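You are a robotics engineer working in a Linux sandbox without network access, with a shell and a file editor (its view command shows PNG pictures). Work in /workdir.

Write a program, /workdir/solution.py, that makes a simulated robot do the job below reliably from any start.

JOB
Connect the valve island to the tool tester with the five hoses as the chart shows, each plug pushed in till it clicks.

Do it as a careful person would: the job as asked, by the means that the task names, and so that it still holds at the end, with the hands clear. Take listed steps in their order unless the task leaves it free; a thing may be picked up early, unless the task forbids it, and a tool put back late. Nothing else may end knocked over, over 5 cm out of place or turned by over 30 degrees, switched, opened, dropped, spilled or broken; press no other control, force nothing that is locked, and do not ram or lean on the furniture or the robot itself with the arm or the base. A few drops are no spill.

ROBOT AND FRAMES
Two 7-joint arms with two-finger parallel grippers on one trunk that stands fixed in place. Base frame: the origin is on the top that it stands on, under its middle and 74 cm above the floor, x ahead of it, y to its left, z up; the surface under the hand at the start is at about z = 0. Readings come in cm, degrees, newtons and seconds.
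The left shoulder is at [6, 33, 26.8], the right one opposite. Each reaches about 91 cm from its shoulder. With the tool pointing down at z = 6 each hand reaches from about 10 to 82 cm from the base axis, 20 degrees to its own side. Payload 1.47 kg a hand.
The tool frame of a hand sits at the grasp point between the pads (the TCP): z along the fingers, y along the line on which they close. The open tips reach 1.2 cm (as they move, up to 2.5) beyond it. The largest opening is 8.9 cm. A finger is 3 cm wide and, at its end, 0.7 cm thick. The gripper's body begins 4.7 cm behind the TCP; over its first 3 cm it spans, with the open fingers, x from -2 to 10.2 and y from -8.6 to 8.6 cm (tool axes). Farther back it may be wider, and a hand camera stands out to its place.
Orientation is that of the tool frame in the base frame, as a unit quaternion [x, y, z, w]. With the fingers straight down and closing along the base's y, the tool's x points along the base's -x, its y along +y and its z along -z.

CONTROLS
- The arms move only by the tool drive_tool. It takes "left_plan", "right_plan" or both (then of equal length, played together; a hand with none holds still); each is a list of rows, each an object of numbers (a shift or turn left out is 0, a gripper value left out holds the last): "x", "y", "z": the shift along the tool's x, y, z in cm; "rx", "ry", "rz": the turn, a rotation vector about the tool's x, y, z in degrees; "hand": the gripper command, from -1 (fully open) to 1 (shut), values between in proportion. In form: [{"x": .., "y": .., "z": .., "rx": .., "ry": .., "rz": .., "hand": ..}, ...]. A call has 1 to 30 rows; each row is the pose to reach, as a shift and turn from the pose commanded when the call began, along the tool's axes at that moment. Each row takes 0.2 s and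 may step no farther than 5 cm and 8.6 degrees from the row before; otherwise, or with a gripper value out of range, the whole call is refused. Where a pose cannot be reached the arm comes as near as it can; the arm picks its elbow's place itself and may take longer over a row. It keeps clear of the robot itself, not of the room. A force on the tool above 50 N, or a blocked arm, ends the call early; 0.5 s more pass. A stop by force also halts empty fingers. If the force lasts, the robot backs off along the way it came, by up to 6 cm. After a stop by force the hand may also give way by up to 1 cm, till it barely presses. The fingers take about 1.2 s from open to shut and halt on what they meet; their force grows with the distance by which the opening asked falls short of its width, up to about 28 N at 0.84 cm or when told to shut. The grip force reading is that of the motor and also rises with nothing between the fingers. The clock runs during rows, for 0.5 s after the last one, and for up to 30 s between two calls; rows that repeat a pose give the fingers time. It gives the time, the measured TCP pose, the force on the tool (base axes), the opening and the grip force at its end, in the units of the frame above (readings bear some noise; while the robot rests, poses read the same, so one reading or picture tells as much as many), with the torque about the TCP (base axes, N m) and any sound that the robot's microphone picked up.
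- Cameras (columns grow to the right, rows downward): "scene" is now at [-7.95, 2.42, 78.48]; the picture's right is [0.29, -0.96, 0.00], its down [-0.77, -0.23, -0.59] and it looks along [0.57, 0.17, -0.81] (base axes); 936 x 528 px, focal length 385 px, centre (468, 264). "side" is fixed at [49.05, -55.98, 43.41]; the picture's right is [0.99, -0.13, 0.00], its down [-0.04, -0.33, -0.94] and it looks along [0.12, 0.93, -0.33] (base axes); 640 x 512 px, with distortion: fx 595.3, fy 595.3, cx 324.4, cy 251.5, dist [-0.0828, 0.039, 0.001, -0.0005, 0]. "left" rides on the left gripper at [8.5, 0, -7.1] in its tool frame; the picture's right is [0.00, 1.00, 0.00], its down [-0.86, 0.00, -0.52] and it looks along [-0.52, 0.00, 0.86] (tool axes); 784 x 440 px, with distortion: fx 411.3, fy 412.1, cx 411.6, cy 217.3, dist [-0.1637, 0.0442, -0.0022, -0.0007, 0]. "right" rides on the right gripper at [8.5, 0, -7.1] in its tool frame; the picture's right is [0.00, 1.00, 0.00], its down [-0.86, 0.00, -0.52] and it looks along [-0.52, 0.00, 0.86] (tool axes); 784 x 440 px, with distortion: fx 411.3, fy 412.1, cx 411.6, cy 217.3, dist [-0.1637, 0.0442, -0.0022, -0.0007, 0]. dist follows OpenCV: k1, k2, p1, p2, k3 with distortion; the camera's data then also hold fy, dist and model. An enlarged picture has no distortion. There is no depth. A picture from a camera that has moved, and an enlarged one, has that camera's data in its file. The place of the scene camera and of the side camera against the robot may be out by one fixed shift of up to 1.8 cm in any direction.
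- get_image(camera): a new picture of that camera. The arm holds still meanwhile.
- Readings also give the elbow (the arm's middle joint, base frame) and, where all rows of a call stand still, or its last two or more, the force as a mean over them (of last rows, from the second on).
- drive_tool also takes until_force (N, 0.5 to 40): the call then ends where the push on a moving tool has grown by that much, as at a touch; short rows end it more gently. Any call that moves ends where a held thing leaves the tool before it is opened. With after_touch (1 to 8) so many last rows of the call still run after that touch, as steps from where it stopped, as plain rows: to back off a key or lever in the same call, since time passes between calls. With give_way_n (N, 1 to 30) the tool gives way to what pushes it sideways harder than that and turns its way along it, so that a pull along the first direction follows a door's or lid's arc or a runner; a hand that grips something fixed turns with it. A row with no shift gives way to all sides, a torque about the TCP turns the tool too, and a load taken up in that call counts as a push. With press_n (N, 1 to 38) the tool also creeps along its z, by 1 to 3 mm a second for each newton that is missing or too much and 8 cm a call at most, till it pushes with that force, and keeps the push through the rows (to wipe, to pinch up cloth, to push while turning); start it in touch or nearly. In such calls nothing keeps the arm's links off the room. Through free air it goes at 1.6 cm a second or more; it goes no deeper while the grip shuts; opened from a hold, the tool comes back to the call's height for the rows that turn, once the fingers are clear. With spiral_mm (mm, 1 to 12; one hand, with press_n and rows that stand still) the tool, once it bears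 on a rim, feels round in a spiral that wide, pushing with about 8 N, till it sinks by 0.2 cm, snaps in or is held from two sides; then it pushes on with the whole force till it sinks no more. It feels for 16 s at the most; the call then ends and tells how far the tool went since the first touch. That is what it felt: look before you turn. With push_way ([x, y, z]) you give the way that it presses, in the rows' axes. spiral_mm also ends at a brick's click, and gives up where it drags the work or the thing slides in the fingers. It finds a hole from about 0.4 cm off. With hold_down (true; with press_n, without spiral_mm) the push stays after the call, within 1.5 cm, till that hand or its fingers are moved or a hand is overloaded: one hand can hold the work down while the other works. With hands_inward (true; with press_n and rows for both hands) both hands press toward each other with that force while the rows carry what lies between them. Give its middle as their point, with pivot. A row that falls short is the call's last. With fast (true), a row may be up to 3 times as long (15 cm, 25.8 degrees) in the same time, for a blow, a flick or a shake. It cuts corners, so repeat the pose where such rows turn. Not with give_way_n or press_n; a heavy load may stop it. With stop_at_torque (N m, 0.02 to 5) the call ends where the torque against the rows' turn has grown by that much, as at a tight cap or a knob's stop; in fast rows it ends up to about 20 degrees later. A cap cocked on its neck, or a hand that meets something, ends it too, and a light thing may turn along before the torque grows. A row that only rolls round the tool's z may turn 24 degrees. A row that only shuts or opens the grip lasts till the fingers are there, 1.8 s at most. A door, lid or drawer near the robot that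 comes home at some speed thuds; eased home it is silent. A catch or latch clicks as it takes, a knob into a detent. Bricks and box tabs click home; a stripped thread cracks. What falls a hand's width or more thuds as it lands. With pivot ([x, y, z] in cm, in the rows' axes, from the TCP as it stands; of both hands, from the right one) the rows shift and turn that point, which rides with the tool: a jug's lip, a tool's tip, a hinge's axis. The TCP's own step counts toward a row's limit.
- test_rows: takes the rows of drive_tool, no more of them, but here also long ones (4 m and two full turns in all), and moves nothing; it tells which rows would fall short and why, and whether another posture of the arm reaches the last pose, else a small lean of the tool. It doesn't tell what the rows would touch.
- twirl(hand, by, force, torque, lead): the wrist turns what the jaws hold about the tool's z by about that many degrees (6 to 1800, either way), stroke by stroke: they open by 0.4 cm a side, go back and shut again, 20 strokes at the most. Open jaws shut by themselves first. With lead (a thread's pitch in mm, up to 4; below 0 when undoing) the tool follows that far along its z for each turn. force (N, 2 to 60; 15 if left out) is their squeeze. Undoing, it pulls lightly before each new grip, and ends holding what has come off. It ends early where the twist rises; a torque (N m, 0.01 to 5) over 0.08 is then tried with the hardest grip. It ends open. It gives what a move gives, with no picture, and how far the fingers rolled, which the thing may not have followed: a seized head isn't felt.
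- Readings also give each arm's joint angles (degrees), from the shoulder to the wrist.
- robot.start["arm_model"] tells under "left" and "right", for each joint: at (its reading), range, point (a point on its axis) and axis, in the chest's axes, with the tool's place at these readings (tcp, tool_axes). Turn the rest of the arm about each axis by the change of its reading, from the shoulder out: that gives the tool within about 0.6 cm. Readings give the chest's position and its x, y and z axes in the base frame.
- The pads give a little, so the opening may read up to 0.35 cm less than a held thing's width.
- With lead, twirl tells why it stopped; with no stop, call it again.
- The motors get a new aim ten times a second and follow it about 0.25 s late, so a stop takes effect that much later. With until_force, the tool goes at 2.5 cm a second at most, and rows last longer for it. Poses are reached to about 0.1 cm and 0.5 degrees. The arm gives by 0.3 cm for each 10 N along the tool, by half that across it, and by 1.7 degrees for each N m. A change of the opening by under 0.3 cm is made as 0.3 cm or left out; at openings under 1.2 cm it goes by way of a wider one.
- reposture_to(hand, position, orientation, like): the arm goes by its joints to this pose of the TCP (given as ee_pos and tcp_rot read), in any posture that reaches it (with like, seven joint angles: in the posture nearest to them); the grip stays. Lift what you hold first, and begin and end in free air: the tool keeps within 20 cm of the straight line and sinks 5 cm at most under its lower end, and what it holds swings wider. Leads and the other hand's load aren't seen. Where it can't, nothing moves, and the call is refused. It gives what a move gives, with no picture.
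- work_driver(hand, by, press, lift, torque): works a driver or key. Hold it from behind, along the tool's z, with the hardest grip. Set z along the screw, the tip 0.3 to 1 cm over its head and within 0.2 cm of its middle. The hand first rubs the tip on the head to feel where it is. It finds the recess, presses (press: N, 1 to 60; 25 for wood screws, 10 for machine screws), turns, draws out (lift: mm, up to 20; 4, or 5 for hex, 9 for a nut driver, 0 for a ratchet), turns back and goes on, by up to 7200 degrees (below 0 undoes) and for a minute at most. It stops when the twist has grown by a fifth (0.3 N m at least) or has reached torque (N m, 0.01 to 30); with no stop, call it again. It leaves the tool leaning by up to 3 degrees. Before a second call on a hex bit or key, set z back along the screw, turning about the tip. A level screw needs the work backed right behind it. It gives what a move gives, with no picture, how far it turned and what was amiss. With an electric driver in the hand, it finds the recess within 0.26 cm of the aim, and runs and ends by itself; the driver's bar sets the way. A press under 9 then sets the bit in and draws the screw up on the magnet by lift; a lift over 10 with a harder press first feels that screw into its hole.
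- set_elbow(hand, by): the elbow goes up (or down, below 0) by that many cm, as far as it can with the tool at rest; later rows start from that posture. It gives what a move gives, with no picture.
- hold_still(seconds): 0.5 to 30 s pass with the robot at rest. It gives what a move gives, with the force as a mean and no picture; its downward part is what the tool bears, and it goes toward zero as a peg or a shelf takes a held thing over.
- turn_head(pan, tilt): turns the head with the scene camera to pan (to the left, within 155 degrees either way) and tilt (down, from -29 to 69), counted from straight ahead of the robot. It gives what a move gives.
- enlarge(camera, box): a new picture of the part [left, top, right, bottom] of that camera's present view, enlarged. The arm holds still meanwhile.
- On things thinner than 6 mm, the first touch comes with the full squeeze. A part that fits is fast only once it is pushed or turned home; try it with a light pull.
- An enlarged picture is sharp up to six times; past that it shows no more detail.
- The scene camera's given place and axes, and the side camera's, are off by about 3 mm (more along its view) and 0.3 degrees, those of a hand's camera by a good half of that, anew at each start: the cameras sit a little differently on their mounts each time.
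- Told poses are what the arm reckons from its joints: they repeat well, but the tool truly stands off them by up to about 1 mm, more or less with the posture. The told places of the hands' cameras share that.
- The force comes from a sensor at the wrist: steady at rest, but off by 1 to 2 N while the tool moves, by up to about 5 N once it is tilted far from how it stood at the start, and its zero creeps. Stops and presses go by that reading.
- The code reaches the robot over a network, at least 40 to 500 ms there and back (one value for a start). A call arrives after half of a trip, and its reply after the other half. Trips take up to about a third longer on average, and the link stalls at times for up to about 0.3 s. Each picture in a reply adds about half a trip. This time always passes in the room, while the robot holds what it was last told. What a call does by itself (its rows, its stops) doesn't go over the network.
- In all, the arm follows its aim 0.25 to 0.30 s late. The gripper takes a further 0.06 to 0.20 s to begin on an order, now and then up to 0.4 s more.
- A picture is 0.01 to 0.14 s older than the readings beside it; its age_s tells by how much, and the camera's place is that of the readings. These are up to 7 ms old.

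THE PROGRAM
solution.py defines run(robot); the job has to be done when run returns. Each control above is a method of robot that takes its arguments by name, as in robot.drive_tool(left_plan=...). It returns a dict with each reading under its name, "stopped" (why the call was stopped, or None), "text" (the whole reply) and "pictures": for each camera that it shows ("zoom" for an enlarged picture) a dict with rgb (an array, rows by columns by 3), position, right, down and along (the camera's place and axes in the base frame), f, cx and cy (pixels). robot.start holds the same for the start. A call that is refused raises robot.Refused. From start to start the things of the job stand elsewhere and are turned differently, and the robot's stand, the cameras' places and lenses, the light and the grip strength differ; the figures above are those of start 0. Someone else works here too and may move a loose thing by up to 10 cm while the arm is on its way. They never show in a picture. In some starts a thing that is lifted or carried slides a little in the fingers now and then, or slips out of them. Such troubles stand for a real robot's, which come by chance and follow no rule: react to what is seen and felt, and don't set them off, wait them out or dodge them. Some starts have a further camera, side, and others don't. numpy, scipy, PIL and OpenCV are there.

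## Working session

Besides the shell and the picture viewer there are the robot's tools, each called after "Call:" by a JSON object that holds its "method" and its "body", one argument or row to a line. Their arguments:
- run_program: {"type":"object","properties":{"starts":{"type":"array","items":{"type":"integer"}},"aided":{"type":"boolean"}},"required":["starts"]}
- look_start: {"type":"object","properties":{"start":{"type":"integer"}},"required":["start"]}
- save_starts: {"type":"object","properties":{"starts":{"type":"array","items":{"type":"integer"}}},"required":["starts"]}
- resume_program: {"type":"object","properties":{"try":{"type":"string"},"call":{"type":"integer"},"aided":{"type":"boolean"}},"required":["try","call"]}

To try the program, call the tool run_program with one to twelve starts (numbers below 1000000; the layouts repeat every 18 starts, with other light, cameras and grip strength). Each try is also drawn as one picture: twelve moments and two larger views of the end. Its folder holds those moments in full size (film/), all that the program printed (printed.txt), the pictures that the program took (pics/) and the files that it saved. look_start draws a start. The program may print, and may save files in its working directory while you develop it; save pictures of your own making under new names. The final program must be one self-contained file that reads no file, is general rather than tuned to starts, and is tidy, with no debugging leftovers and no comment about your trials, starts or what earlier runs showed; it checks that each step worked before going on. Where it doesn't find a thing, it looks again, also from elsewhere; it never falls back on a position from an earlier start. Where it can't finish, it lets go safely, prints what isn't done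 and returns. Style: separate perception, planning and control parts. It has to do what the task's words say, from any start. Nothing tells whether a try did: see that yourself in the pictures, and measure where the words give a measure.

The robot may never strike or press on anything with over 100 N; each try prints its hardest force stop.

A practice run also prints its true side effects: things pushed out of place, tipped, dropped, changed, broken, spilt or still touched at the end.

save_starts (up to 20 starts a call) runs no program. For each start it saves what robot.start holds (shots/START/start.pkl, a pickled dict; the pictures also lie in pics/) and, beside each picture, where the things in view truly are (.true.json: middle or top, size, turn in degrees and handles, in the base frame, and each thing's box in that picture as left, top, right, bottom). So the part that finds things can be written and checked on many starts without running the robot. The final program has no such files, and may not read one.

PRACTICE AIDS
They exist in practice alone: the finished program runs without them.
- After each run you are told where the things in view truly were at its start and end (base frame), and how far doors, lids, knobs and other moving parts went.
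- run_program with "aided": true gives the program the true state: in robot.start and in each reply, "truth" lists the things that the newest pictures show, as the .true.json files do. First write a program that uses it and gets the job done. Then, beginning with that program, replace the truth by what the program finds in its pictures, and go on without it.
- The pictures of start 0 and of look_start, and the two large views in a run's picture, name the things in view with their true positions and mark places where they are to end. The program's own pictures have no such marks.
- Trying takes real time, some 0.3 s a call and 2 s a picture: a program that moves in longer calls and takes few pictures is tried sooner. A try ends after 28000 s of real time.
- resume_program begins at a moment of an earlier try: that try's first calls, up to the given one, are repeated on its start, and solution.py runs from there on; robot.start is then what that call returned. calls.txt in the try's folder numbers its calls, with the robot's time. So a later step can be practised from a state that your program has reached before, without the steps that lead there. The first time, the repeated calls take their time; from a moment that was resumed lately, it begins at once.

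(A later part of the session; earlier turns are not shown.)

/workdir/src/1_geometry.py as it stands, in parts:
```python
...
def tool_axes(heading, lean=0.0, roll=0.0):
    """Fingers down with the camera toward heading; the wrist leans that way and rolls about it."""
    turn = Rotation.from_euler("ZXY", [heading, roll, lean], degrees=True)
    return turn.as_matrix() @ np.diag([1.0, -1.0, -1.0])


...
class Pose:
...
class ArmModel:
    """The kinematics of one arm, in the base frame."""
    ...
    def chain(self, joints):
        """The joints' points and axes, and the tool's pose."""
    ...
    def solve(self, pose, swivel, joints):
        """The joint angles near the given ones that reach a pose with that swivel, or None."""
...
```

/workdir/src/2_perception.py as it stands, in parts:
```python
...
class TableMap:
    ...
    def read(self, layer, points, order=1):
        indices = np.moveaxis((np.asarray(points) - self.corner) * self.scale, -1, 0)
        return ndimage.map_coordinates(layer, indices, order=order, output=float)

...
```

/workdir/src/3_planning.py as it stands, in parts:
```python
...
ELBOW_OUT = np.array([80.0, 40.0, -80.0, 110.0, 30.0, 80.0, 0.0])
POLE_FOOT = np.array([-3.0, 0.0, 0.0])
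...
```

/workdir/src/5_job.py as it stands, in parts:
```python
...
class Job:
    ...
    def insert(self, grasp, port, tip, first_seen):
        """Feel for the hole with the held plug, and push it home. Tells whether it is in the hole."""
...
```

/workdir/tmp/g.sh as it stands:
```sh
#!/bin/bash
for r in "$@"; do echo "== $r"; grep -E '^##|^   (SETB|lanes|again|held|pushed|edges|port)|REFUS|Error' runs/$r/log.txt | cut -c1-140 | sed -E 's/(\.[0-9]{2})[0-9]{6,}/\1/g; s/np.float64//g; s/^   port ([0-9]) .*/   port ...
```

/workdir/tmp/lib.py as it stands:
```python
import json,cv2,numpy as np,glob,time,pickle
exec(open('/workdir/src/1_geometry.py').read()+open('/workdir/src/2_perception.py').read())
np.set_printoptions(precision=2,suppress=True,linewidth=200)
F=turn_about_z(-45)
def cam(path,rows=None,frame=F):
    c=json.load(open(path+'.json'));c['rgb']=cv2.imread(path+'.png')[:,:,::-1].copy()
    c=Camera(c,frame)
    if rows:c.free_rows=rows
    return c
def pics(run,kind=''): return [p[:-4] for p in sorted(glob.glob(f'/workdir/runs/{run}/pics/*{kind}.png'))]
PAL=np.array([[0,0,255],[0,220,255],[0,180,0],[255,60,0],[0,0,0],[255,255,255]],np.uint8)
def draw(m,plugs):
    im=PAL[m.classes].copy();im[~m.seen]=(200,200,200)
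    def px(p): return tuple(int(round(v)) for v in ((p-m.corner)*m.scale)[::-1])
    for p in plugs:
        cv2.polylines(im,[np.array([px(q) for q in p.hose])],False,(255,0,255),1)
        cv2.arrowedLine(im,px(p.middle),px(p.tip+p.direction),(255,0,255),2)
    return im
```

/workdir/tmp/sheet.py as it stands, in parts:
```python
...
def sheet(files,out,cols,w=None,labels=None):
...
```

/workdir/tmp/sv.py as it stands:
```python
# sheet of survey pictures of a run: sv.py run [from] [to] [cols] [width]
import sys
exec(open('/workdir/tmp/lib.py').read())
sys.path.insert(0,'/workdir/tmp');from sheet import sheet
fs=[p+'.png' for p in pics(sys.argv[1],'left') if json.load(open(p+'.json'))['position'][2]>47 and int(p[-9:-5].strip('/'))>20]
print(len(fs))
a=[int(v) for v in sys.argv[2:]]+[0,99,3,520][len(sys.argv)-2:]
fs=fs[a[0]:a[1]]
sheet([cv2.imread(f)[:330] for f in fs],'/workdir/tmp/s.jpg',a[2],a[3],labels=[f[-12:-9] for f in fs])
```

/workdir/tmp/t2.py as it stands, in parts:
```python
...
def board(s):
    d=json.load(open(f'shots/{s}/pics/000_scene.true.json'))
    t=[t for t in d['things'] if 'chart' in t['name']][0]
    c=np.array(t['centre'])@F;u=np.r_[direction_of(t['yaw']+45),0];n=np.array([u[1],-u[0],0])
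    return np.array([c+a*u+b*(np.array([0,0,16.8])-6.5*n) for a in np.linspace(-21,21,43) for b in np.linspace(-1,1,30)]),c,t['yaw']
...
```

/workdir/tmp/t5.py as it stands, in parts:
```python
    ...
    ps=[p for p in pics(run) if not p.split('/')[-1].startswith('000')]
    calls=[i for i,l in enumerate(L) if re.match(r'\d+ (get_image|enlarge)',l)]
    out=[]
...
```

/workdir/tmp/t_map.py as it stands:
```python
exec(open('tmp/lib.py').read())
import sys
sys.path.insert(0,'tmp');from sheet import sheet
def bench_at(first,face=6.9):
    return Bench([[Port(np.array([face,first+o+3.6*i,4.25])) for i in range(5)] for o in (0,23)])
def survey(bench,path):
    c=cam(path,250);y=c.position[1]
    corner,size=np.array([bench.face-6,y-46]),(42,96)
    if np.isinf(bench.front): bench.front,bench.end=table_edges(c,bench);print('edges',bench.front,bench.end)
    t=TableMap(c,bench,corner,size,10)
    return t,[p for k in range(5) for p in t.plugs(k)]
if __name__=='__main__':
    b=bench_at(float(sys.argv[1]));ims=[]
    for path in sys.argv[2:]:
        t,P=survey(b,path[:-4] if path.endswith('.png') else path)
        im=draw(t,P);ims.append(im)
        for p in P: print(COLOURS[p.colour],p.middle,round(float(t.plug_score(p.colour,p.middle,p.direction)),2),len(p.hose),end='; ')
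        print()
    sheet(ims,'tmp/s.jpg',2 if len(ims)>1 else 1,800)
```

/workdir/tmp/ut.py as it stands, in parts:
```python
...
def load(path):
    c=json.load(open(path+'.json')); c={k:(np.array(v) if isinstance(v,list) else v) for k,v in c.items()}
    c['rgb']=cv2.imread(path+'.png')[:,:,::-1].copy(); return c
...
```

```bash
cd /workdir; for r in 015_start26 015_start2; do grep -m1 -B9 -A8 'SETBACK a move' runs/$r/log.txt | cut -c1-330; echo; done
```

```text
69 get_image look<look_again<g<take
   plugs green [([8.55, 29.67], -109, 6, 0.0)]
   again [ 0.16 -0.12] dh 0.0
70 108.2 follow<take<g p [ 8.56 29.68 10.  ] h-109 F [0.21 0.35 0.4 ] w 2.31 q [157, 56, -113, 160, 56, 66, -156]
71 109.3 follow<touch_down<take p [ 8.55 29.71  4.11] h-109 F [0.71 0.42 0.4 ] w 2.31 q [151, 49, -98, 162, 68, 54, -160]
72 111.6 nudge<touch_down<take p [ 8.55 29.69  2.53] h-109 F [0.49 0.07 0.8 ] w 2.31 q  stopped in row 9 (left hand): the force on the tool changed by as much as was asked; the commanded pose now lies on the row's line, as far along as the tool got
73 112.4 nudge<touch_down<take p [ 8.51 29.68  2.61] h-109 F [0.35 0.21 0.  ] w 2.31 q 
74 113.8 nudge<close_on<take p [ 8.51 29.68  2.61] h-109 F [0.37 0.27 0.  ] w 1.44 q 
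75 118.0 follow<draw_aside<stage_one p [12.73 -1.54  6.6 ] h-90 F [ 0.14  0.14 -0.3 ] w 1.44 q [166, 80, -93, 129, 79, 86, -98] left hand out of reach, approached as far as the arm can: row 16 (row 16: the arm would meet the robot's body; short by 1.9 cm and 0.0 degrees)
   SETBACK a move fell short
76 119.6 nudge<lay_down<let_go p [12.71 -1.47  3.98] h-90 F [0.14 0.14 0.  ] w 1.41 q 
77 120.6 nudge<grip<lay_down p [12.7  -1.48  3.98] h-90 F [0.16 0.17 0.15] w 2.4 q 
78 121.6 follow<rise<let_go p [12.74 -1.46  7.53] h-90 F [0.49 0.35 0.1 ] w 2.4 q [166, 81, -95, 129, 79, 88, -98] left hand out of reach, approached as far as the arm can: row 2 (row 2: the arm would meet the robot's body; short by 1.8 cm and 0.0 degrees)
   SETBACK a move fell short
79 122.4 follow<rise<survey p [12.74 -1.47  7.51] h-90 F [0.57 0.28 0.2 ] w 2.4 q [166, 81, -95, 129, 79, 88, -98] left hand out of reach, approached as far as the arm can: row 1 (row 1: the arm would meet the robot's body; short by 2.2 cm and 0.0 degrees)
   SETBACK a move fell short
80 123.2 nudge<grip<let_go p [12.73 -1.46  7.51] h-90 F [0.53 0.35 0.2 ] w 2.4 q 
81 124.0 follow<rise<let_go p [12.73 -1.46  7.51] h-90 F [0.57 0.28 0.  ] w 2.4 q [166, 81, -95, 129, 79, 88, -98] left hand out of reach, approached as far as the arm can: row 1 (row 1: the arm would meet the robot's body; short by 2.5 cm and 0.0 degrees)

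38 58.9 travel<look_again<g p [11.07 30.99 12.43] h94 F [ 0.49  0.64 -0.6 ] w 1.64 q [153, 52, -115, 154, 51, 66, 47]
39 get_image look<look_again<g<take
   again [-0.25 -0.21] dh 0.2
40 60.1 follow<take<g p [10.92 30.79 10.1 ] h94 F [ 0.49 -0.78 -0.4 ] w 1.64 q [152, 50, -110, 156, 54, 62, 46]
41 61.3 follow<touch_down<take p [10.81 30.68  4.07] h94 F [ 0.57  0.14 -0.3 ] w 1.64 q [144, 43, -95, 157, 64, 49, 43]
42 63.6 nudge<touch_down<take p [10.93 30.73  2.52] h94 F [0.42 0.   0.2 ] w 1.64 q  stopped in row 9 (left hand): the force on the tool changed by as much as was asked; the commanded pose now lies on the row's line, as far along as the tool got
43 64.5 nudge<touch_down<take p [10.92 30.73  2.61] h94 F [ 0.21 -0.07 -0.4 ] w 1.64 q 
44 65.9 nudge<close_on<take p [10.92 30.73  2.61] h94 F [ 0.36  0.06 -0.13] w 0.55 q 
45 70.2 follow<draw_aside<stage_one p [13.19 -2.1   6.59] h90 F [0.21 0.07 0.2 ] w 0.55 q [161, 36, -75, 131, 49, 49, 97] left hand out of reach, approached as far as the arm can: row 15 (row 15: the arm would meet the robot's body; short by 1.0 cm and 0.0 degrees)
   SETBACK a move fell short
46 72.4 nudge<lay_down<let_go p [13.2  -2.07  4.  ] h90 F [0.21 0.21 0.  ] w 0.55 q 
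47 73.6 nudge<grip<lay_down p [13.2  -2.07  3.99] h90 F [ 0.09 -0.15  0.15] w 2.38 q 
48 75.4 follow<rise<let_go p [13.21 -2.04 20.08] h90 F [ 0.14  0.42 -0.1 ] w 2.38 q [148, -8, -59, 126, -8, 58, 139]
49 80.3 travel<survey<handle_next p [20.63 57.25 38.55] h0 F [ 0.64  0.07 -0.1 ] w 2.38 q [79, 43, -110, 92, 51, 99, -70]
50 get_image look<survey<handle_next<advance
   plugs red [([32.68, 34.79], -90, 104, 0.0), ([32.98, 80.19], 90, 104, 0.0)]
   plugs yellow [([24.56, 25.22], -94, 103, 0.4), ([23.26, 70.24], 100, 104, 0.8)]
   plugs green [([16.4, 34.41], 94, 53, 0.0)]
```

```bash
cd /workdir && cat tmp/t2.py; grep -h 'follow<draw_aside' runs/015_*/log.txt | cut -c1-125 | awk '{print $5,$6,$7,$8,$9, $(NF-6),$(NF-5),$(NF-4),$(NF-3),$(NF-2),$(NF-1),$NF}' | head -20
```

```text
__name__='x'
exec(open('/workdir/tmp/t_map.py').read())
exec(open('/workdir/src/3_planning.py').read())
def board(s):
    d=json.load(open(f'shots/{s}/pics/000_scene.true.json'))
    t=[t for t in d['things'] if 'chart' in t['name']][0]
    c=np.array(t['centre'])@F;u=np.r_[direction_of(t['yaw']+45),0];n=np.array([u[1],-u[0],0])
    return np.array([c+a*u+b*(np.array([0,0,16.8])-6.5*n) for a in np.linspace(-21,21,43) for b in np.linspace(-1,1,30)]),c,t['yaw']
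def clear(s,pose,B):
    st=pickle.load(open(f'shots/{s}/start.pkl','rb'));m=ArmModel(st['arm_model']['left'],np.array(st['chest position']))
    q=plan_posture(m,Pose(F@pose.position,F@pose.axes),np.array(st['pictures']['scene']['position']))
    if q is None: return None
    p=m.chain(q)[0][[1,3,5]]@F
    L=np.vstack([np.linspace(p[0],p[1],15)[3:],np.linspace(p[1],p[2],15)])
    return round(float(np.linalg.norm(L[:,None]-B,axis=-1).min()),1)
if __name__=='x':
  for s,first in ((8,38.3),(2,38.3),(11,38.3),(10,38.3),(4,43.3),(1,43.3),(3,48.3)):
    B,c,yaw=board(s);last=first+37.4
    print(s,c,yaw,'shoulder',round(float(np.linalg.norm(B-[-19.1,27.6,26.8],axis=1).min()),1),
      'insert last',clear(s,Pose(np.array([9.4,last,6.2]),tool_axes(0,8)),B),
      'carry',clear(s,Pose(np.array([18,last-7,10]),tool_axes(-85,8)),B),
      'survey',clear(s,Pose.viewing((30,first+12,50),21),B),
      'search',clear(s,Pose.viewing((22,72,24),42),B),clear(s,Pose.viewing((29,72,19),62),B),
      'chart',clear(s,Pose.viewing((21,first+8.7,36),70,-10),B),
      'far',[clear(s,Pose(np.array([10,last+dy,z]),tool_axes(-90,8)),B) for dy in (5,9) for z in (2.7,12.7)],
      'inner',clear(s,Pose(np.array([10,first-4.5,2.7]),tool_axes(-90,8)),B),clear(s,Pose(np.array([10,first-42,2.7]),tool_axes(90,0)),B),clear(s,Pose(np.array([14,first-42,2.7]),tool_axes(90,0)),B))
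[16.55 2.31 6.56] h90 F [156, 44, -79, 131, 56, 55, 85]
[22.58 2.22 6.51] h90 F [138, 40, -67, 120, 48, 52, 88]
[19.47 7.91 6.63] h90 F [149, 46, -81, 131, 58, 56, 76]
[25.55 3.92 6.42] h90 F [113, 26, -42, 119, 25, 43, 100
[13.58 2.23 6.45] h90 F [96, 6, -13, 140, 3, 34, 125]
[17. 2.08 6.49] h90 F [97, 10, -16, 134, 4, 35, 121]
[20.12 1.97 6.46] h90 F [145, 40, -71, 124, 50, 52, 88]
[23.02 1.93 6.62] h90 F [138, 41, -67, 119, 49, 53, 87]
[26.07 1.92 6.48] h90 F [130, 43, -63, 113, 48, 55, 87]
[13.8 -3.33 6.68] h-90 F [157, 34, -70, 129, 45, 48, -7
[14.01 3.7 6.53] h91 F [156, 20, -74, 139, 32, 39, 10
[25.71 1.99 6.7 ] h90 [97, 23, -23, 117, 13, 41, 110]
[22.58 1.94 6.69] h90 F [139, 40, -67, 120, 49, 53, 87]
[19.32 5.13 6.58] h90 F [149, 43, -77, 129, 55, 55, 81]
[13.16 4.38 6.51] h90 F [166, 44, -85, 138, 58, 55, 84]
[16.28 -1.24 6.5 ] h90 [153, 38, -72, 127, 49, 50, 94]
[16.87 1.2 6.51] h90 F [154, 41, -76, 129, 53, 53, 88]
[19.99 1.97 6.4 ] h90 [145, 40, -71, 125, 50, 52, 88]
[26.06 1.96 6.55] h90 F [131, 44, -64, 113, 49, 56, 87]
[23.02 1.95 6.45] h90 F [137, 40, -66, 119, 48, 52, 88]
```

```bash
cd /workdir && cat > tmp/t6.py <<'EOF'
exec(open('tmp/t2.py').read().split("if __name__=='x'")[0])
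for s in (8,2,4):
    B,c,yaw=board(s)
    st=pickle.load(open(f'shots/{s}/start.pkl','rb'));m=ArmModel(st['arm_model']['left'],np.array(st['chest position']))
    head=np.array(st['pictures']['scene']['position']);pole=np.linspace(POLE_FOOT,head,30)
    print(s,c,m.limits.T)
    for x,y,z in ((10,0,3),(10,30,3),(10,40,3),(10,50,3),(10,60,3),(20,30,3),(20,45,3),(20,60,3),(30,45,3),(30,60,3),(10,45,13)):
        out=[];q=ELBOW_OUT
        for sw in (64,48,32,16,0):
            pose=Pose(F@np.array([x,y,z]),F@tool_axes(90));q2=m.solve(pose,sw,q)
            if q2 is None: out.append('none');continue
            q=q2;p=m.chain(q)[0][[1,3,5]]
            L=np.vstack([np.linspace(p[0],p[1],15)[3:],np.linspace(p[1],p[2],15)])
            out.append('%d: c%.0f p%.0f q%.0f,%.0f'%(sw,np.linalg.norm((L@F)[:,None]-B,axis=-1).min(),np.linalg.norm(L[:,None]-pole,axis=-1).min(),q[0],q[3]))
        print((x,y,z),' | '.join(out))
    if s==2: break
EOF
python3 tmp/t6.py
```

```text
8 [-11.38  54.8   16.8 ] [[-175. -116. -175.   -3. -175.  -95. -175.]
 [ 175.  118.  175.  181.  175.  178.  175.]]
(10, 0, 3) 64: c13 p3 q171,137 | 48: c12 p4 q169,138 | 32: c10 p6 q163,140 | 16: c9 p8 q148,142 | 0: c8 p12 q89,143
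(10, 30, 3) 64: c12 p12 q144,158 | 48: c11 p14 q145,159 | 32: c10 p18 q147,161 | 16: c8 p25 q157,163 | 0: c6 p31 q-140,165
(10, 40, 3) 64: c11 p7 q120,153 | 48: c10 p11 q120,154 | 32: c9 p17 q121,156 | 16: c7 p25 q124,158 | 0: c6 p33 q-161,160
(10, 50, 3) 64: c10 p15 q96,143 | 48: c9 p18 q94,144 | 32: c8 p22 q91,146 | 16: c7 p28 q82,149 | 0: c5 p34 q9,150
(10, 60, 3) 64: c8 p25 q74,130 | 48: c7 p26 q70,131 | 32: c6 p29 q63,133 | 16: c5 p33 q46,135 | 0: c4 p35 q-3,136
(20, 30, 3) 64: c12 p7 q126,139 | 48: c11 p10 q123,140 | 32: c9 p16 q119,141 | 16: c8 p23 q105,144 | 0: c6 p31 q42,145
(20, 45, 3) 64: c10 p13 q99,131 | 48: c9 p16 q96,132 | 32: c8 p21 q89,134 | 16: c7 p28 q72,136 | 0: c5 p34 q21,138
(20, 60, 3) 64: c8 p26 q70,114 | 48: c7 p28 q66,115 | 32: c6 p30 q57,117 | 16: c5 p33 q38,119 | 0: c3 p35 q5,120
(30, 45, 3) 64: c9 p18 q88,111 | 48: c9 p21 q83,112 | 32: c8 p25 q74,114 | 16: c6 p30 q56,116 | 0: c5 p33 q26,117
(30, 60, 3) 64: c7 p28 q63,94 | 48: c7 p30 q58,95 | 32: c6 p32 q48,97 | 16: c5 p33 q33,98 | 0: c4 p35 q12,99
(10, 45, 13) 64: c11 p9 q115,146 | 48: c10 p12 q121,148 | 32: c9 p18 q132,149 | 16: c8 p25 q152,151 | 0: c7 p33 q-166,152
2 [-12.3   56.99  16.8 ] [[-175. -116. -175.   -3. -175.  -95. -175.]
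 [ 175.  118.  175.  181.  175.  178.  175.]]
(10, 0, 3) 64: c14 p3 q171,137 | 48: c13 p4 q169,138 | 32: c12 p6 q163,140 | 16: c11 p8 q149,142 | 0: c10 p12 q89,143
(10, 30, 3) 64: c14 p12 q144,158 | 48: c13 p14 q145,159 | 32: c12 p19 q147,161 | 16: c10 p25 q157,163 | 0: c8 p32 q-140,165
(10, 40, 3) 64: c14 p7 q120,153 | 48: c13 p11 q120,154 | 32: c11 p18 q121,156 | 16: c10 p25 q124,158 | 0: c8 p34 q-160,160
(10, 50, 3) 64: c12 p15 q96,143 | 48: c12 p18 q94,144 | 32: c10 p22 q91,146 | 16: c9 p29 q82,149 | 0: c7 p34 q9,150
(10, 60, 3) 64: c11 p25 q74,130 | 48: c10 p27 q70,131 | 32: c9 p30 q63,133 | 16: c8 p33 q46,135 | 0: c6 p35 q-3,136
(20, 30, 3) 64: c14 p7 q126,139 | 48: c13 p10 q124,140 | 32: c12 p16 q119,141 | 16: c10 p23 q105,144 | 0: c8 p32 q42,145
(20, 45, 3) 64: c13 p13 q99,131 | 48: c12 p17 q96,132 | 32: c11 p22 q89,134 | 16: c9 p28 q72,136 | 0: c8 p34 q21,138
(20, 60, 3) 64: c11 p26 q70,114 | 48: c10 p28 q66,115 | 32: c9 p31 q57,117 | 16: c8 p33 q38,119 | 0: c6 p35 q5,120
(30, 45, 3) 64: c12 p18 q88,111 | 48: c11 p21 q83,112 | 32: c10 p25 q74,114 | 16: c9 p30 q56,116 | 0: c8 p34 q25,117
(30, 60, 3) 64: c10 p28 q63,94 | 48: c9 p30 q58,95 | 32: c9 p32 q48,97 | 16: c8 p34 q33,98 | 0: c6 p35 q12,99
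(10, 45, 13) 64: c13 p9 q115,146 | 48: c12 p13 q121,148 | 32: c11 p19 q132,149 | 16: c10 p26 q152,151 | 0: c9 p33 q-166,152
```

```bash
cd /workdir && tmp/g.sh 015_start1 | cut -c1-210; for r in 015_start18 015_start13 015_start3 015_start11 015_start5; do tmp/g.sh $r | grep -E 'gaps|SETB|==|shift|retr|False|reseat|REFUS' | cut -c1-250; done
```

```text
== 015_start1
 
    edges ((35.17), (92.14))
    lanes {'yellow': 10.3, 'green': 14.6, 'black': 19.0, 'blue': 23.3, 'red': 27.7}
 ## take green [13.28 36.46] r10.7 h96 o1.7 roll0 ag [-0.51 -0.26] dh 1.9
 ## take blue [22.49 40.4] r10.7 h79 o1.7 roll0 ag [-0.3 -0.14] dh 0.2
 ## take black [25.62 53.94] r16.2 h110 o1.7 roll0 ag [-0.34 -0.35] dh 0.9
 ## take red [29.18 46.07] r38.7 h96 o1.7 roll0 ag [-0.31 -0.2] dh 1.4
 ## take yellow [9.2 40.3] r2.7 h-98 o2.3 roll-28 ag [0.16 -0.52] dh 0.0
    SETBACK the fingers came down on something
 ## take yellow [9.2 40.31] r2.7 h-99 o2.3 roll-28 ag [0.12 -0.47] dh 1.0
    SETBACK the fingers came down on something
 ## shift [7.95 -2.] 0
 ## take yellow [11.82 66.69] r21.9 h81 o1.7 roll11 ag [-0.5 -0.09] dh 0.5
 ## take yellow [14.03 46.96] r10.7 h73 o1.7 roll0 ag [-0.36 -0.11] dh 0.8
port8 ## take red [26.65 38.59] r3.5 h-87 o2.5 roll0 ag [0.1 -0.22] dh -1.0 ht -3.46 ht -3.42 pu False 0.01 [-0. 0.1 0.1] ht -3.42 pu True 1.30 [-1.3 -0.23 -0.14]
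port2 ## take red [29.23 43.03] r3.5 h98 o2.5 roll0 ag [-0.13 -1.27] dh 1.0 ht -4.22 ht -4.24 pu False -0.04 [-1.29 0.04 -0.22] ht -4.26 pu False 0.00 [-1.27 0.01 -0.04] ht -4.26 pu False -0.03 [-1.36 0.01 -0.0
    SETBACK the plug didn't go in
 ## shift [-4. 0.] 0
 ## take red [27.53 49.96] r9.9 h101 o1.7 roll0 ag [-0.3 -0.24] dh -0.5
port2 ## take red [24. 43.79] r3.5 h90 o2.5 roll0 ag [-0.36 -0.44] dh 0.0 ht -3.50 ht -3.58 pu True 1.22 [-1.43 -0.15 -0.01]
port6 ## take blue [29.53 45.08] r3.5 h-98 o2.5 roll0 ag [0.19 -0.19] dh -1.0 ht -3.44 ht -3.44 pu True 1.15 [-1.22 -0.03 0.08]
port0 ## take blue [28.99 37.44] r3.5 h91 o2.5 roll0 ag [-0.29 -0.45] dh 0.0 ht -3.42 ht -3.46 pu True 1.15 [-1.49 -0.11 -0.08]
port7 ## take black [18.09 39.04] r3.5 h-92 o2.5 roll0 ag [0.14 -0.08] dh -1.0 ht -3.64 ht -3.72 pu True 0.98 [-1.24 0.02 -0.07]
port4 ## take black [24.47 39.98] r3.5 h82 o2.5 roll0 ag [-0.31 -0.45] dh 1.0 ht -3.72 ht -3.70 pu True 1.17 [-1.35 0.04 -0.12]
 ## shift [3. 0.] 0
 ## take yellow [15.6 29.37] r13.1 h100 o1.7 roll0 ag [-0.49 -0.26] dh 0.0
    SETBACK the fingers came down on something
 ## shift [2. -1.] 0
 ## take yellow [15.5 30.16] r12.3 h100 o1.7 roll0 ag [-0.53 -0.25] dh -1.3
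    SETBACK the fingers came down on something
 ## shift [2. -1.] 0
 ## take yellow [14.93 35.74] r6.7 h93 o1.7 roll0
    SETBACK the yellow hose doesn't lie as it did
 ## shift [2. -1.] 0
 ## take yellow [15.28 31.78] r10.7 h97 o1.7 roll0
    SETBACK the yellow hose doesn't lie as it did
 ## shift [2. 1.] 0
 ## take yellow [15.26 31.75] r10.7 h97 o1.7 roll0
    SETBACK the yellow hose doesn't lie as it did
 ## shift [2. -1.] 0
 ## take yellow [15.77 28.59] r13.9 h100 o1.7 roll0 ag [-0.52 -0.28] dh 1.3
port9 ## take yellow [16.49 38.08] r3.5 h-89 o2.5 roll0 ag [0.13 -0.32] dh 0.0 ht -3.54 ht -3.54 pu True 1.07 [-1.17 -0.02 0.13]
port3 ## take yellow [23.88 47.44] r3.5 h76 o2.5 roll0 ag [-0.36 -0.33] dh 0.0 ht -3.50 ht -3.60 pu True 1.01 [-1.41 0.02 0.06]
port5 ## take green [17.06 39.36] r3.5 h-99 o2.5 roll0 ag [0.19 -0.1] dh 0.0 ht -3.58 ht -3.60 pu True 1.16 [-1.19 -0.01 0.03]
port1 ## take green [23.62 33.12] r3.5 h80 o2.5 roll0 ag [-0.37 -0.53] dh 0.0 ht -3.72 ht -3.64 pu False 0.00 [-0.22 0. 0.03] ht -3.64 pu False 0.02 [-0.18 -0.01 0.] ht -3.72 pu True 0.95 [-1.49 -0.06 0.03]
 ## gaps [0.05, 0.15, 0.1, 0.1, 0.15]
 ## gaps [0.2, 0.2, 0.25, 0.15, 0.15]

== 015_start18
    SETBACK a move fell short
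 90 REFUSED reposture_to travel<look_again<g it found no way there; nothing moved ag [-0.47 -0.12] dh 0.9
    SETBACK the yellow hose doesn't lie as it did
 ## shift [-4. 4.] 0
 ## shift [-0. 7.] 0
 ## shift [2.45 -6.56] 0
port9 ## take yellow [21.33 32.48] r3.5 h-83 o2.5 roll0 ag [-0.35 0.17] dh 0.0 ht -3.80 ht -3.90 pu False -0.01 [-0.15 0.09 -0.03] ht -3.78 pu False -0.01 [0. 0.09 -0.06] ht -3.82 pu True 1.13 [-1.34 0.14 0.09]
 ## gaps [0.1, 0.05, 0.05, 0.15, 0.05]
 ## gaps [0.0, 0.05, 0.05, 0.05, 0.1]
== 015_start13
    SETBACK the green hose doesn't lie as it did
    SETBACK the green hose doesn't lie as it did
port3 ## take yellow [24.1 46.54] r3.5 h83 o2.5 roll0 ag [0.04 -0.32] dh -1.0 ht -3.88 ht -3.76 pu False 0.01 [-0.02 -0.02 0.07] ht -3.78 pu False -0.00 [0.03 -0.07 0.02] ht -3.80 pu True 1.05 [-1.28 0.01 0.15]
port8 ## take red [27.52 38.57] r3.5 h-91 o2.0 roll0 ag [-0.03 0.25] dh 0.0 ht -3.52 ht -3.42 pu False 0.01 [0.04 0.04 -0.07] ht -3.42 pu True 1.04 [-1.32 0.03 -0.15]
 ## shift [-4. 4.] 0
    SETBACK the red hose doesn't lie as it did
 ## shift [-6. 1.] 0
    SETBACK the blue hose doesn't lie as it did
    SETBACK the blue hose doesn't lie as it did
 ## shift [0. -3.] 0
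 ## gaps [0.2, 0.15, 0.2, 0.25, 0.15]
 ## gaps [0.2, 0.25, 0.2, 0.2, 0.25]
== 015_start3
    SETBACK the yellow hose doesn't lie as it did
    SETBACK the yellow hose doesn't lie as it did
    SETBACK the yellow hose doesn't lie as it did
 ## shift [9.5 -2.] 0
    SETBACK no hose can be drawn aside
    SETBACK no hose can be drawn aside
    SETBACK no hose can be drawn aside
    SETBACK no hose can be drawn aside
    SETBACK no hose can be drawn aside
    SETBACK no hose can be drawn aside
    SETBACK no hose can be drawn aside
    SETBACK no hose can be drawn aside
    SETBACK no hose can be drawn aside
    SETBACK no hose can be drawn aside
    SETBACK no hose can be drawn aside
    SETBACK no hose can be drawn aside
 ## shift [-4. 3.] 0
 ## shift [6.43 -2.] 0
 237 REFUSED reposture_to travel<look_again<g it found no way there; nothing moved
    SETBACK the green hose doesn't lie as it did
 244 REFUSED reposture_to travel<look_again<g it found no way there; nothing moved
    SETBACK the green hose doesn't lie as it did
 264 REFUSED reposture_to travel<look_again<g it found no way there; nothing moved ag [-0.34 0.11] dh 0.0 ht -3.76 ht -3.62 pu True 1.20 [-1.34 0.02 0.02]
 ## shift [4. 10.] 0
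    SETBACK the yellow hose doesn't lie as it did
 ## shift [4. 10.] 0
    SETBACK the yellow hose doesn't lie as it did
 ## shift [5. 10.] 0
 ## shift [3. -3.] 0
 ## shift [1. -3.] 0
 ## shift [2. -3.] 0
 ## gaps [0.05, 0.0, 0.0, -0.05, -0.15]
 ## gaps [0.05, 0.05, 0.05, 0.05, 0.0]
== 015_start11
    SETBACK a move fell short
 ## shift [-5. 7.] 0
 365 REFUSED reposture_to travel<look_again<g it found no way there; nothing moved ag [-0.25 -0.23] dh -1.2
 ## gaps [-0.1, -0.1, -0.05, 0.0, -0.05]
 ## gaps [-0.05, 0.0, 0.05, 0.05, 0.1]
== 015_start5
    SETBACK no hose can be drawn aside
    SETBACK no hose can be drawn aside
    SETBACK no hose can be drawn aside
 ## shift [4.03 -2.] 0
 ## shift [-6. 0.] 0
 ## shift [6. 4.] 0
 ## gaps [0.2, 0.15, 0.15, 0.15, 0.1]
 ## gaps [0.15, 0.15, 0.2, 0.15, 0.15]
```

```bash
cd /workdir && cat > tmp/pv.py <<'EOF'
# pv.py run pattern [cols] [width]: the last picture before (or, with +n, the n-th after) each log line that matches
exec(open('/workdir/tmp/lib.py').read())
import re,sys
sys.path.insert(0,'/workdir/tmp');from sheet import sheet
def find(run,pat,off=0):
    L=open(f'/workdir/runs/{run}/log.txt').read().split('\n')
    ps=[p for p in pics(run) if not p.split('/')[-1].startswith('000')]
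    calls=[i for i,l in enumerate(L) if re.match(r'\d+ (get_image|enlarge)',l)]
    return [ps[np.searchsorted(calls,i)-1+off]+'.png' for i,l in enumerate(L) if re.search(pat,l)]
if __name__=='__main__':
    fs=[]
    cols,w=int(sys.argv[1]),int(sys.argv[2])
    for a in sys.argv[3:]:
        run,pat,*rest=a.split('@');f=find(run,pat,int(rest[0]) if rest else 0)
        fs+=f if len(rest)<2 else [f[int(k)] for k in rest[1].split(',')]
    sheet(fs,'/workdir/tmp/s.jpg',cols,w,labels=[f.split('runs/')[1].replace('/pics','')[:-4] for f in fs])
EOF
python3 tmp/pv.py 3 520 '015_start1@came down' '015_start1@again .*-1.27' '015_start1@again .*-1.27@1' '015_start1@again .*-1.27@3' '015_start1@lie as it@0@0,1'; grep -B2 'came down' runs/015_start1/log.txt | cut -c1-110
```

```text
81 140.0 nudge<touch_down<take p [11.2  39.48  4.14] h-98 F [0.21 0.07 1.6 ] w 2.28 q  stopped in row 4 (left 
82 140.9 nudge<touch_down<take p [11.18 39.49  4.27] h-98 F [ 0.28 -0.28 -0.1 ] w 2.32 q 
   SETBACK the fingers came down on something
--
91 153.2 nudge<touch_down<take p [11.07 39.51  4.09] h-98 F [-0.28 -0.    1.8 ] w 2.28 q  stopped in row 4 (le
92 154.1 nudge<touch_down<take p [11.13 39.58  4.27] h-98 F [ 0.35 -0.21  0.4 ] w 2.32 q 
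   SETBACK the fingers came down on something
--
582 756.6 nudge<touch_down<take p [15.1  29.11  2.88] h100 F [-0.14 -0.71  1.1 ] w 1.72 q  stopped in row 7 (l
583 757.5 nudge<touch_down<take p [15.05 29.11  2.98] h100 F [-0.21 -0.64  0.5 ] w 1.72 q 
   SETBACK the fingers came down on something
--
592 773.7 nudge<touch_down<take p [14.99 29.88  2.92] h99 F [-0.14 -0.57  1.  ] w 1.72 q  stopped in row 7 (le
593 774.6 nudge<touch_down<take p [14.97 29.89  3.02] h99 F [-0.21 -0.64  0.6 ] w 1.72 q 
   SETBACK the fingers came down on something
```

View /workdir/tmp/s.jpg

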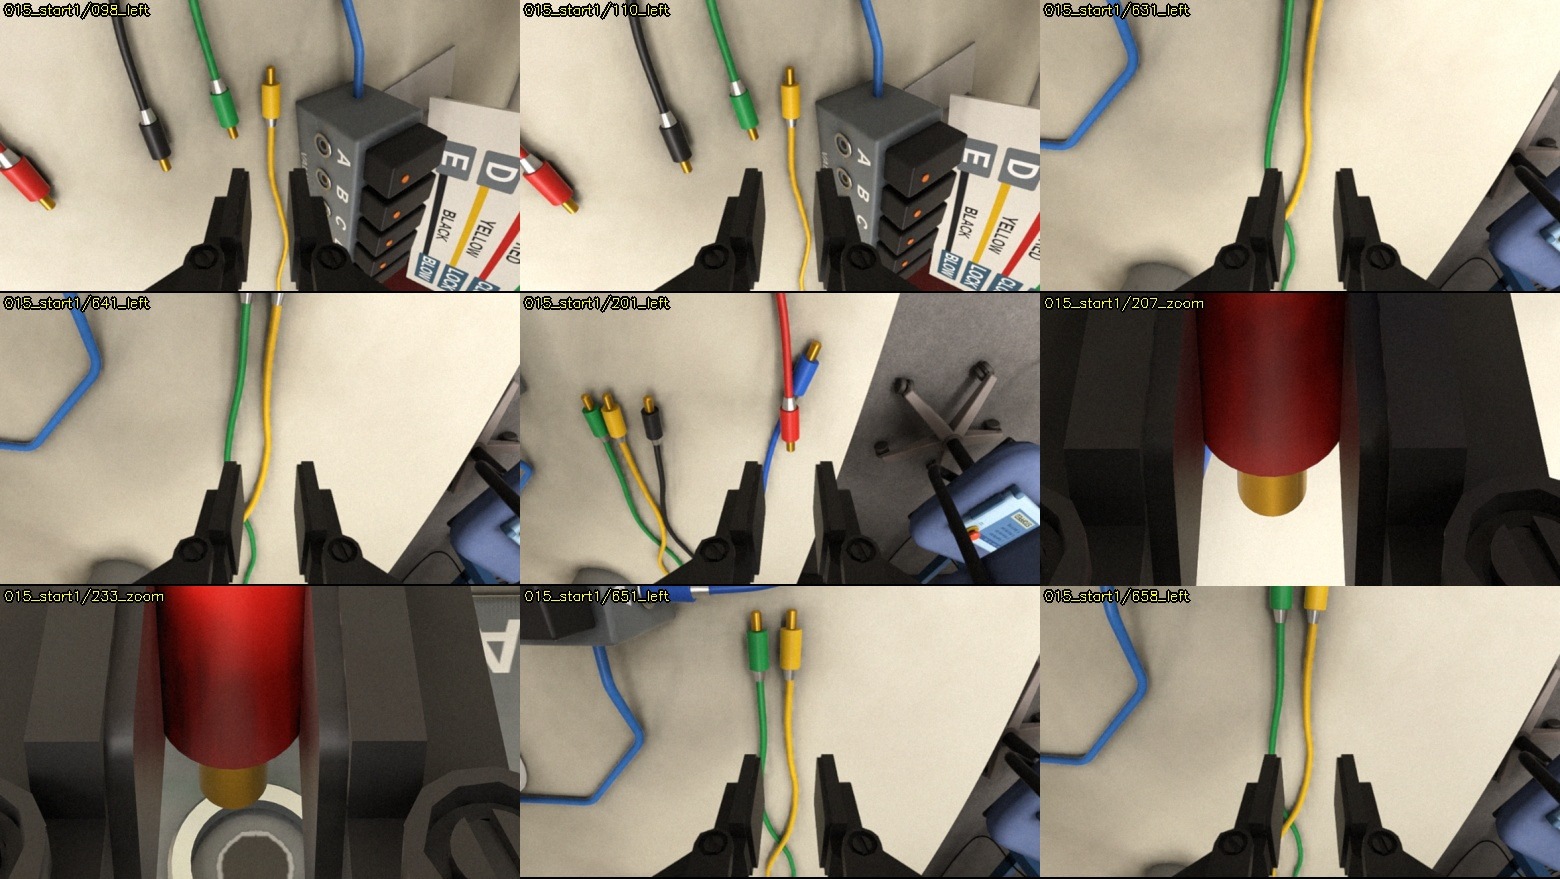

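```bash
cd /workdir && tmp/g.sh 015_start3 | cut -c1-150 | uniq -c | cut -c6- | sed -E 's/ ht .*//' | head -60;  python3 tmp/sv.py 015_start3 0 60 5 310 
```

```text
 1 == 015_start3
 1  
 1     edges ((31.10), (91.97))
 1     lanes {'yellow': 10.6, 'green': 13.9, 'blue': 17.1, 'black': 20.4, 'red': 23.6}
 1  ## take blue [21.67 47.73] r10.6 h95 o1.7 roll0 ag [-0.22 -0.21] dh -0.5
 1  ## take red [29.85 51.51] r23.5 h76 o1.7 roll0 ag [-0.2 -0.15] dh -0.4
 1  ## take black [27.63 45.58] r10.7 h93 o1.7 roll0 ag [-0.15 -0.23] dh -0.3
 1  ## take yellow [8.87 35.31] r10.7 h89 o1.7 roll0
 1     SETBACK the yellow hose doesn't lie as it did
 1  ## take yellow [8.87 35.32] r10.7 h88 o1.7 roll0
 1     SETBACK the yellow hose doesn't lie as it did
 1  ## take yellow [8.89 36.63] r39.5 h-89 o1.7 roll0
 1     SETBACK the yellow hose doesn't lie as it did
 1  ## take yellow [8.76 33.75] r9.1 h85 o1.7 roll0 ag [-0.34 -0.17] dh 0.2
 1  ## shift [9.5 -2.] 0
 1  ## take green [10.6 57.26] r2.7 h94 o2.3 roll22 ag [-0.11 0.07] dh 0.0
 6     SETBACK no hose can be drawn aside
 1 port8 ## take red [29.33 37.64] r3.5 h-111 o2.5 roll0 ag [-0.29 0.] dh 0.0
 1 port2 ## take red [26.66 43.14] r3.5 h88 o2.5 roll0 ag [-0.15 -0.06] dh 0.0
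 6     SETBACK no hose can be drawn aside
 1  ## shift [-4. 3.] 0
 1  ## take green [18.8 49.37] r9.1 h82 o1.7 roll0 ag [-0.19 -0.15] dh -0.8
 1  ## shift [6.43 -2.] 0
 1  ## take green [13.68 46.85] r14.7 h79 o1.7 roll0 ag [0.02 -0.19] dh 2.2
 1  ## take green [11.82 13.04] r2.7 h-96 o2.3 roll-0
 1  237 REFUSED reposture_to travel<look_again<g it found no way there; nothing moved
 1     SETBACK the green hose doesn't lie as it did
 1  ## take green [11.75 12.93] r2.7 h-97 o2.3 roll-0
 1  244 REFUSED reposture_to travel<look_again<g it found no way there; nothing moved
 1     SETBACK the green hose doesn't lie as it did
 1  ## take green [15.32 34.2] r24.3 h59 o1.7 roll0 ag [-0.27 -0.05] dh -0.3
 1 port9 ## take yellow [12.11 23.73] r3.5 h-93 o2.5 roll0
 1  264 REFUSED reposture_to travel<look_again<g it found no way there; nothing moved ag [-0.34 0.11] dh 0.0
 1  ## shift [4. 10.] 0
 1  ## take yellow [21.08 50.18] r10.7 h87 o1.7 roll0
 1     SETBACK the yellow hose doesn't lie as it did
 1  ## shift [4. 10.] 0
 1  ## take yellow [21.15 50.16] r10.6 h87 o1.7 roll0
 1     SETBACK the yellow hose doesn't lie as it did
 1  ## shift [5. 10.] 0
 1  ## take yellow [21.09 51.84] r12.3 h91 o1.7 roll0 ag [0.06 -0.18] dh -0.5
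 1 port3 ## take yellow [28.66 49.83] r3.5 h86 o2.5 roll0 ag [-0.12 -0.09] dh 0.0
 1  ## shift [3. -3.] 0
 1  ## take black [22.7 35.85] r13.9 h91 o1.7 roll0 ag [-0.25 -0.19] dh 0.2
 1 port7 ## take black [26.41 43.22] r3.5 h-98 o2.5 roll0 ag [-0.25 0.14] dh 0.0
 1 port4 ## take black [25.86 40.] r3.5 h83 o2.5 roll0 ag [-0.27 -0.07] dh 1.0
 1  ## shift [1. -3.] 0
 1  ## take blue [20.93 39.22] r8.3 h81 o1.7 roll0 ag [-0.41 -0.12] dh -0.6
 1 port6 ## take blue [22.48 40.77] r3.5 h-100 o2.5 roll0 ag [-0.26 0.12] dh -1.0
 1 port0 ## take blue [25.06 36.4] r3.5 h81 o2.5 roll0 ag [-0.11 0.03] dh 0.0
 1  ## shift [2. -3.] 0
 1  ## take green [18.15 39.58] r8.3 h77 o1.7 roll0 ag [-0.24 -0.14] dh 0.6
 1 port5 ## take green [21.03 41.16] r3.5 h-102 o2.5 roll0 ag [-0.16 0.17] dh 0.0
 1 port1 ## take green [23.3 32.54] r3.5 h77 o2.5 roll0 ag [-0.1 0.09] dh 0.0
 1  ## gaps [0.05, 0.0, 0.0, -0.05, -0.15]
 1  ## gaps [0.05, 0.05, 0.05, 0.05, 0.0]
 1 
32
```

View /workdir/tmp/s.jpg

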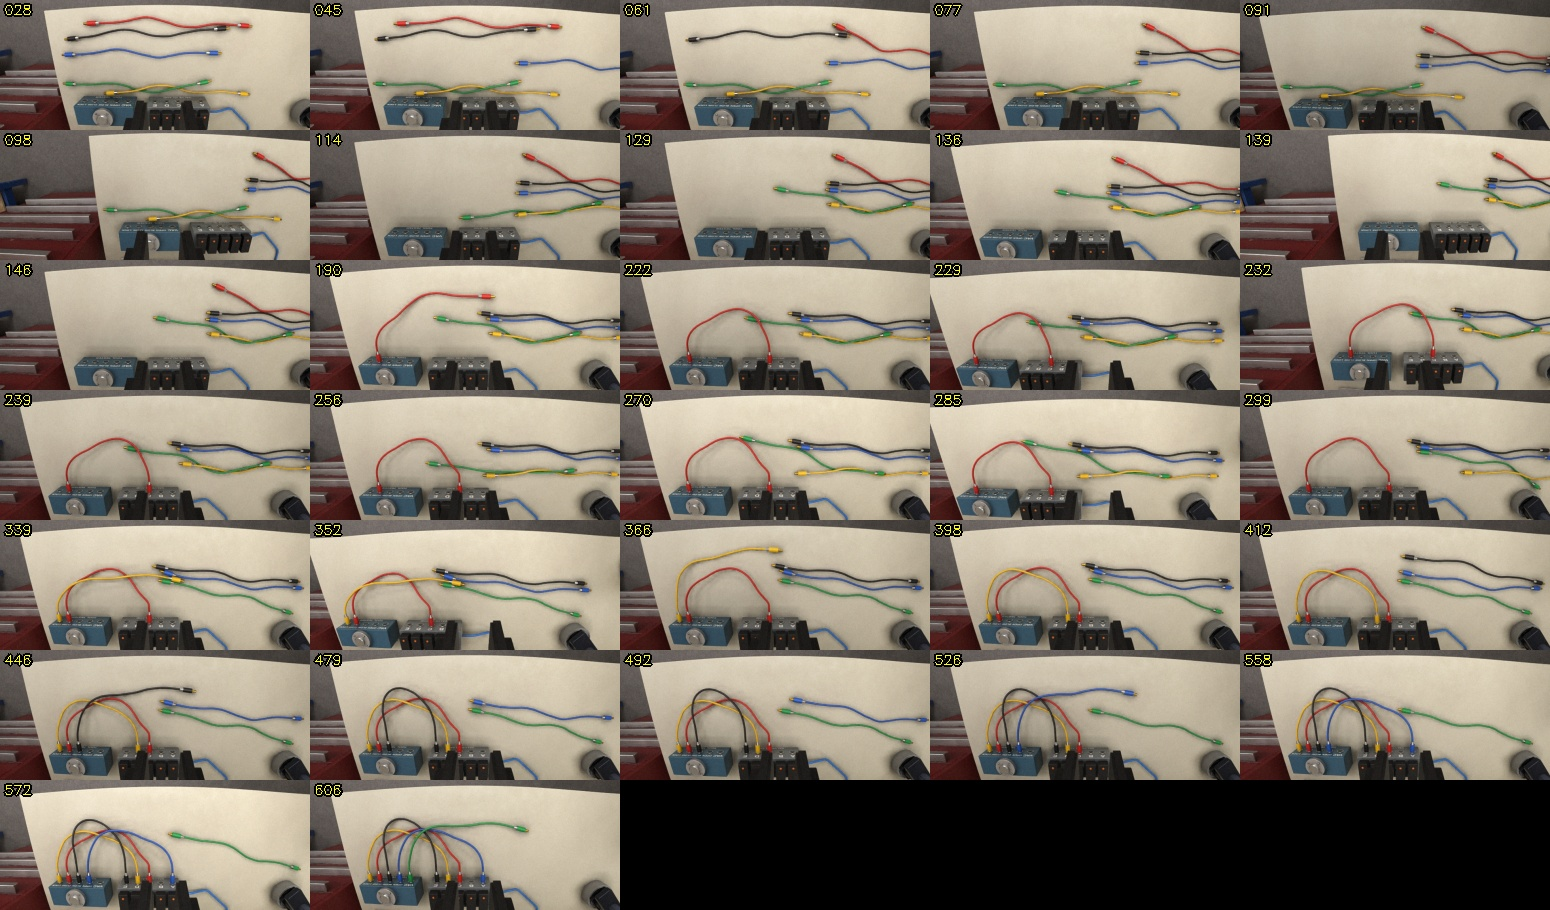

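```bash
cd /workdir && python3 - <<'EOF'
exec(open('tmp/lib.py').read())
import sys
sys.path.insert(0,'tmp');from sheet import sheet
ims=[]
for run in ('015_start1','015_start3'):
    ps=[p for p in pics(run,'left')][:6]
    print([p[-8:-5] for p in ps])
    a=[cv2.imread(p+'.png') for p in ps]
    ims+=[a[0][200:],a[1][200:],a[2][200:],np.max(a[:5],axis=0)[200:]]
sheet(ims,'tmp/s.jpg',2,784)
EOF
```

```text
['000', '006', '008', '011', '013', '025']
['000', '006', '008', '011', '013', '025']
```

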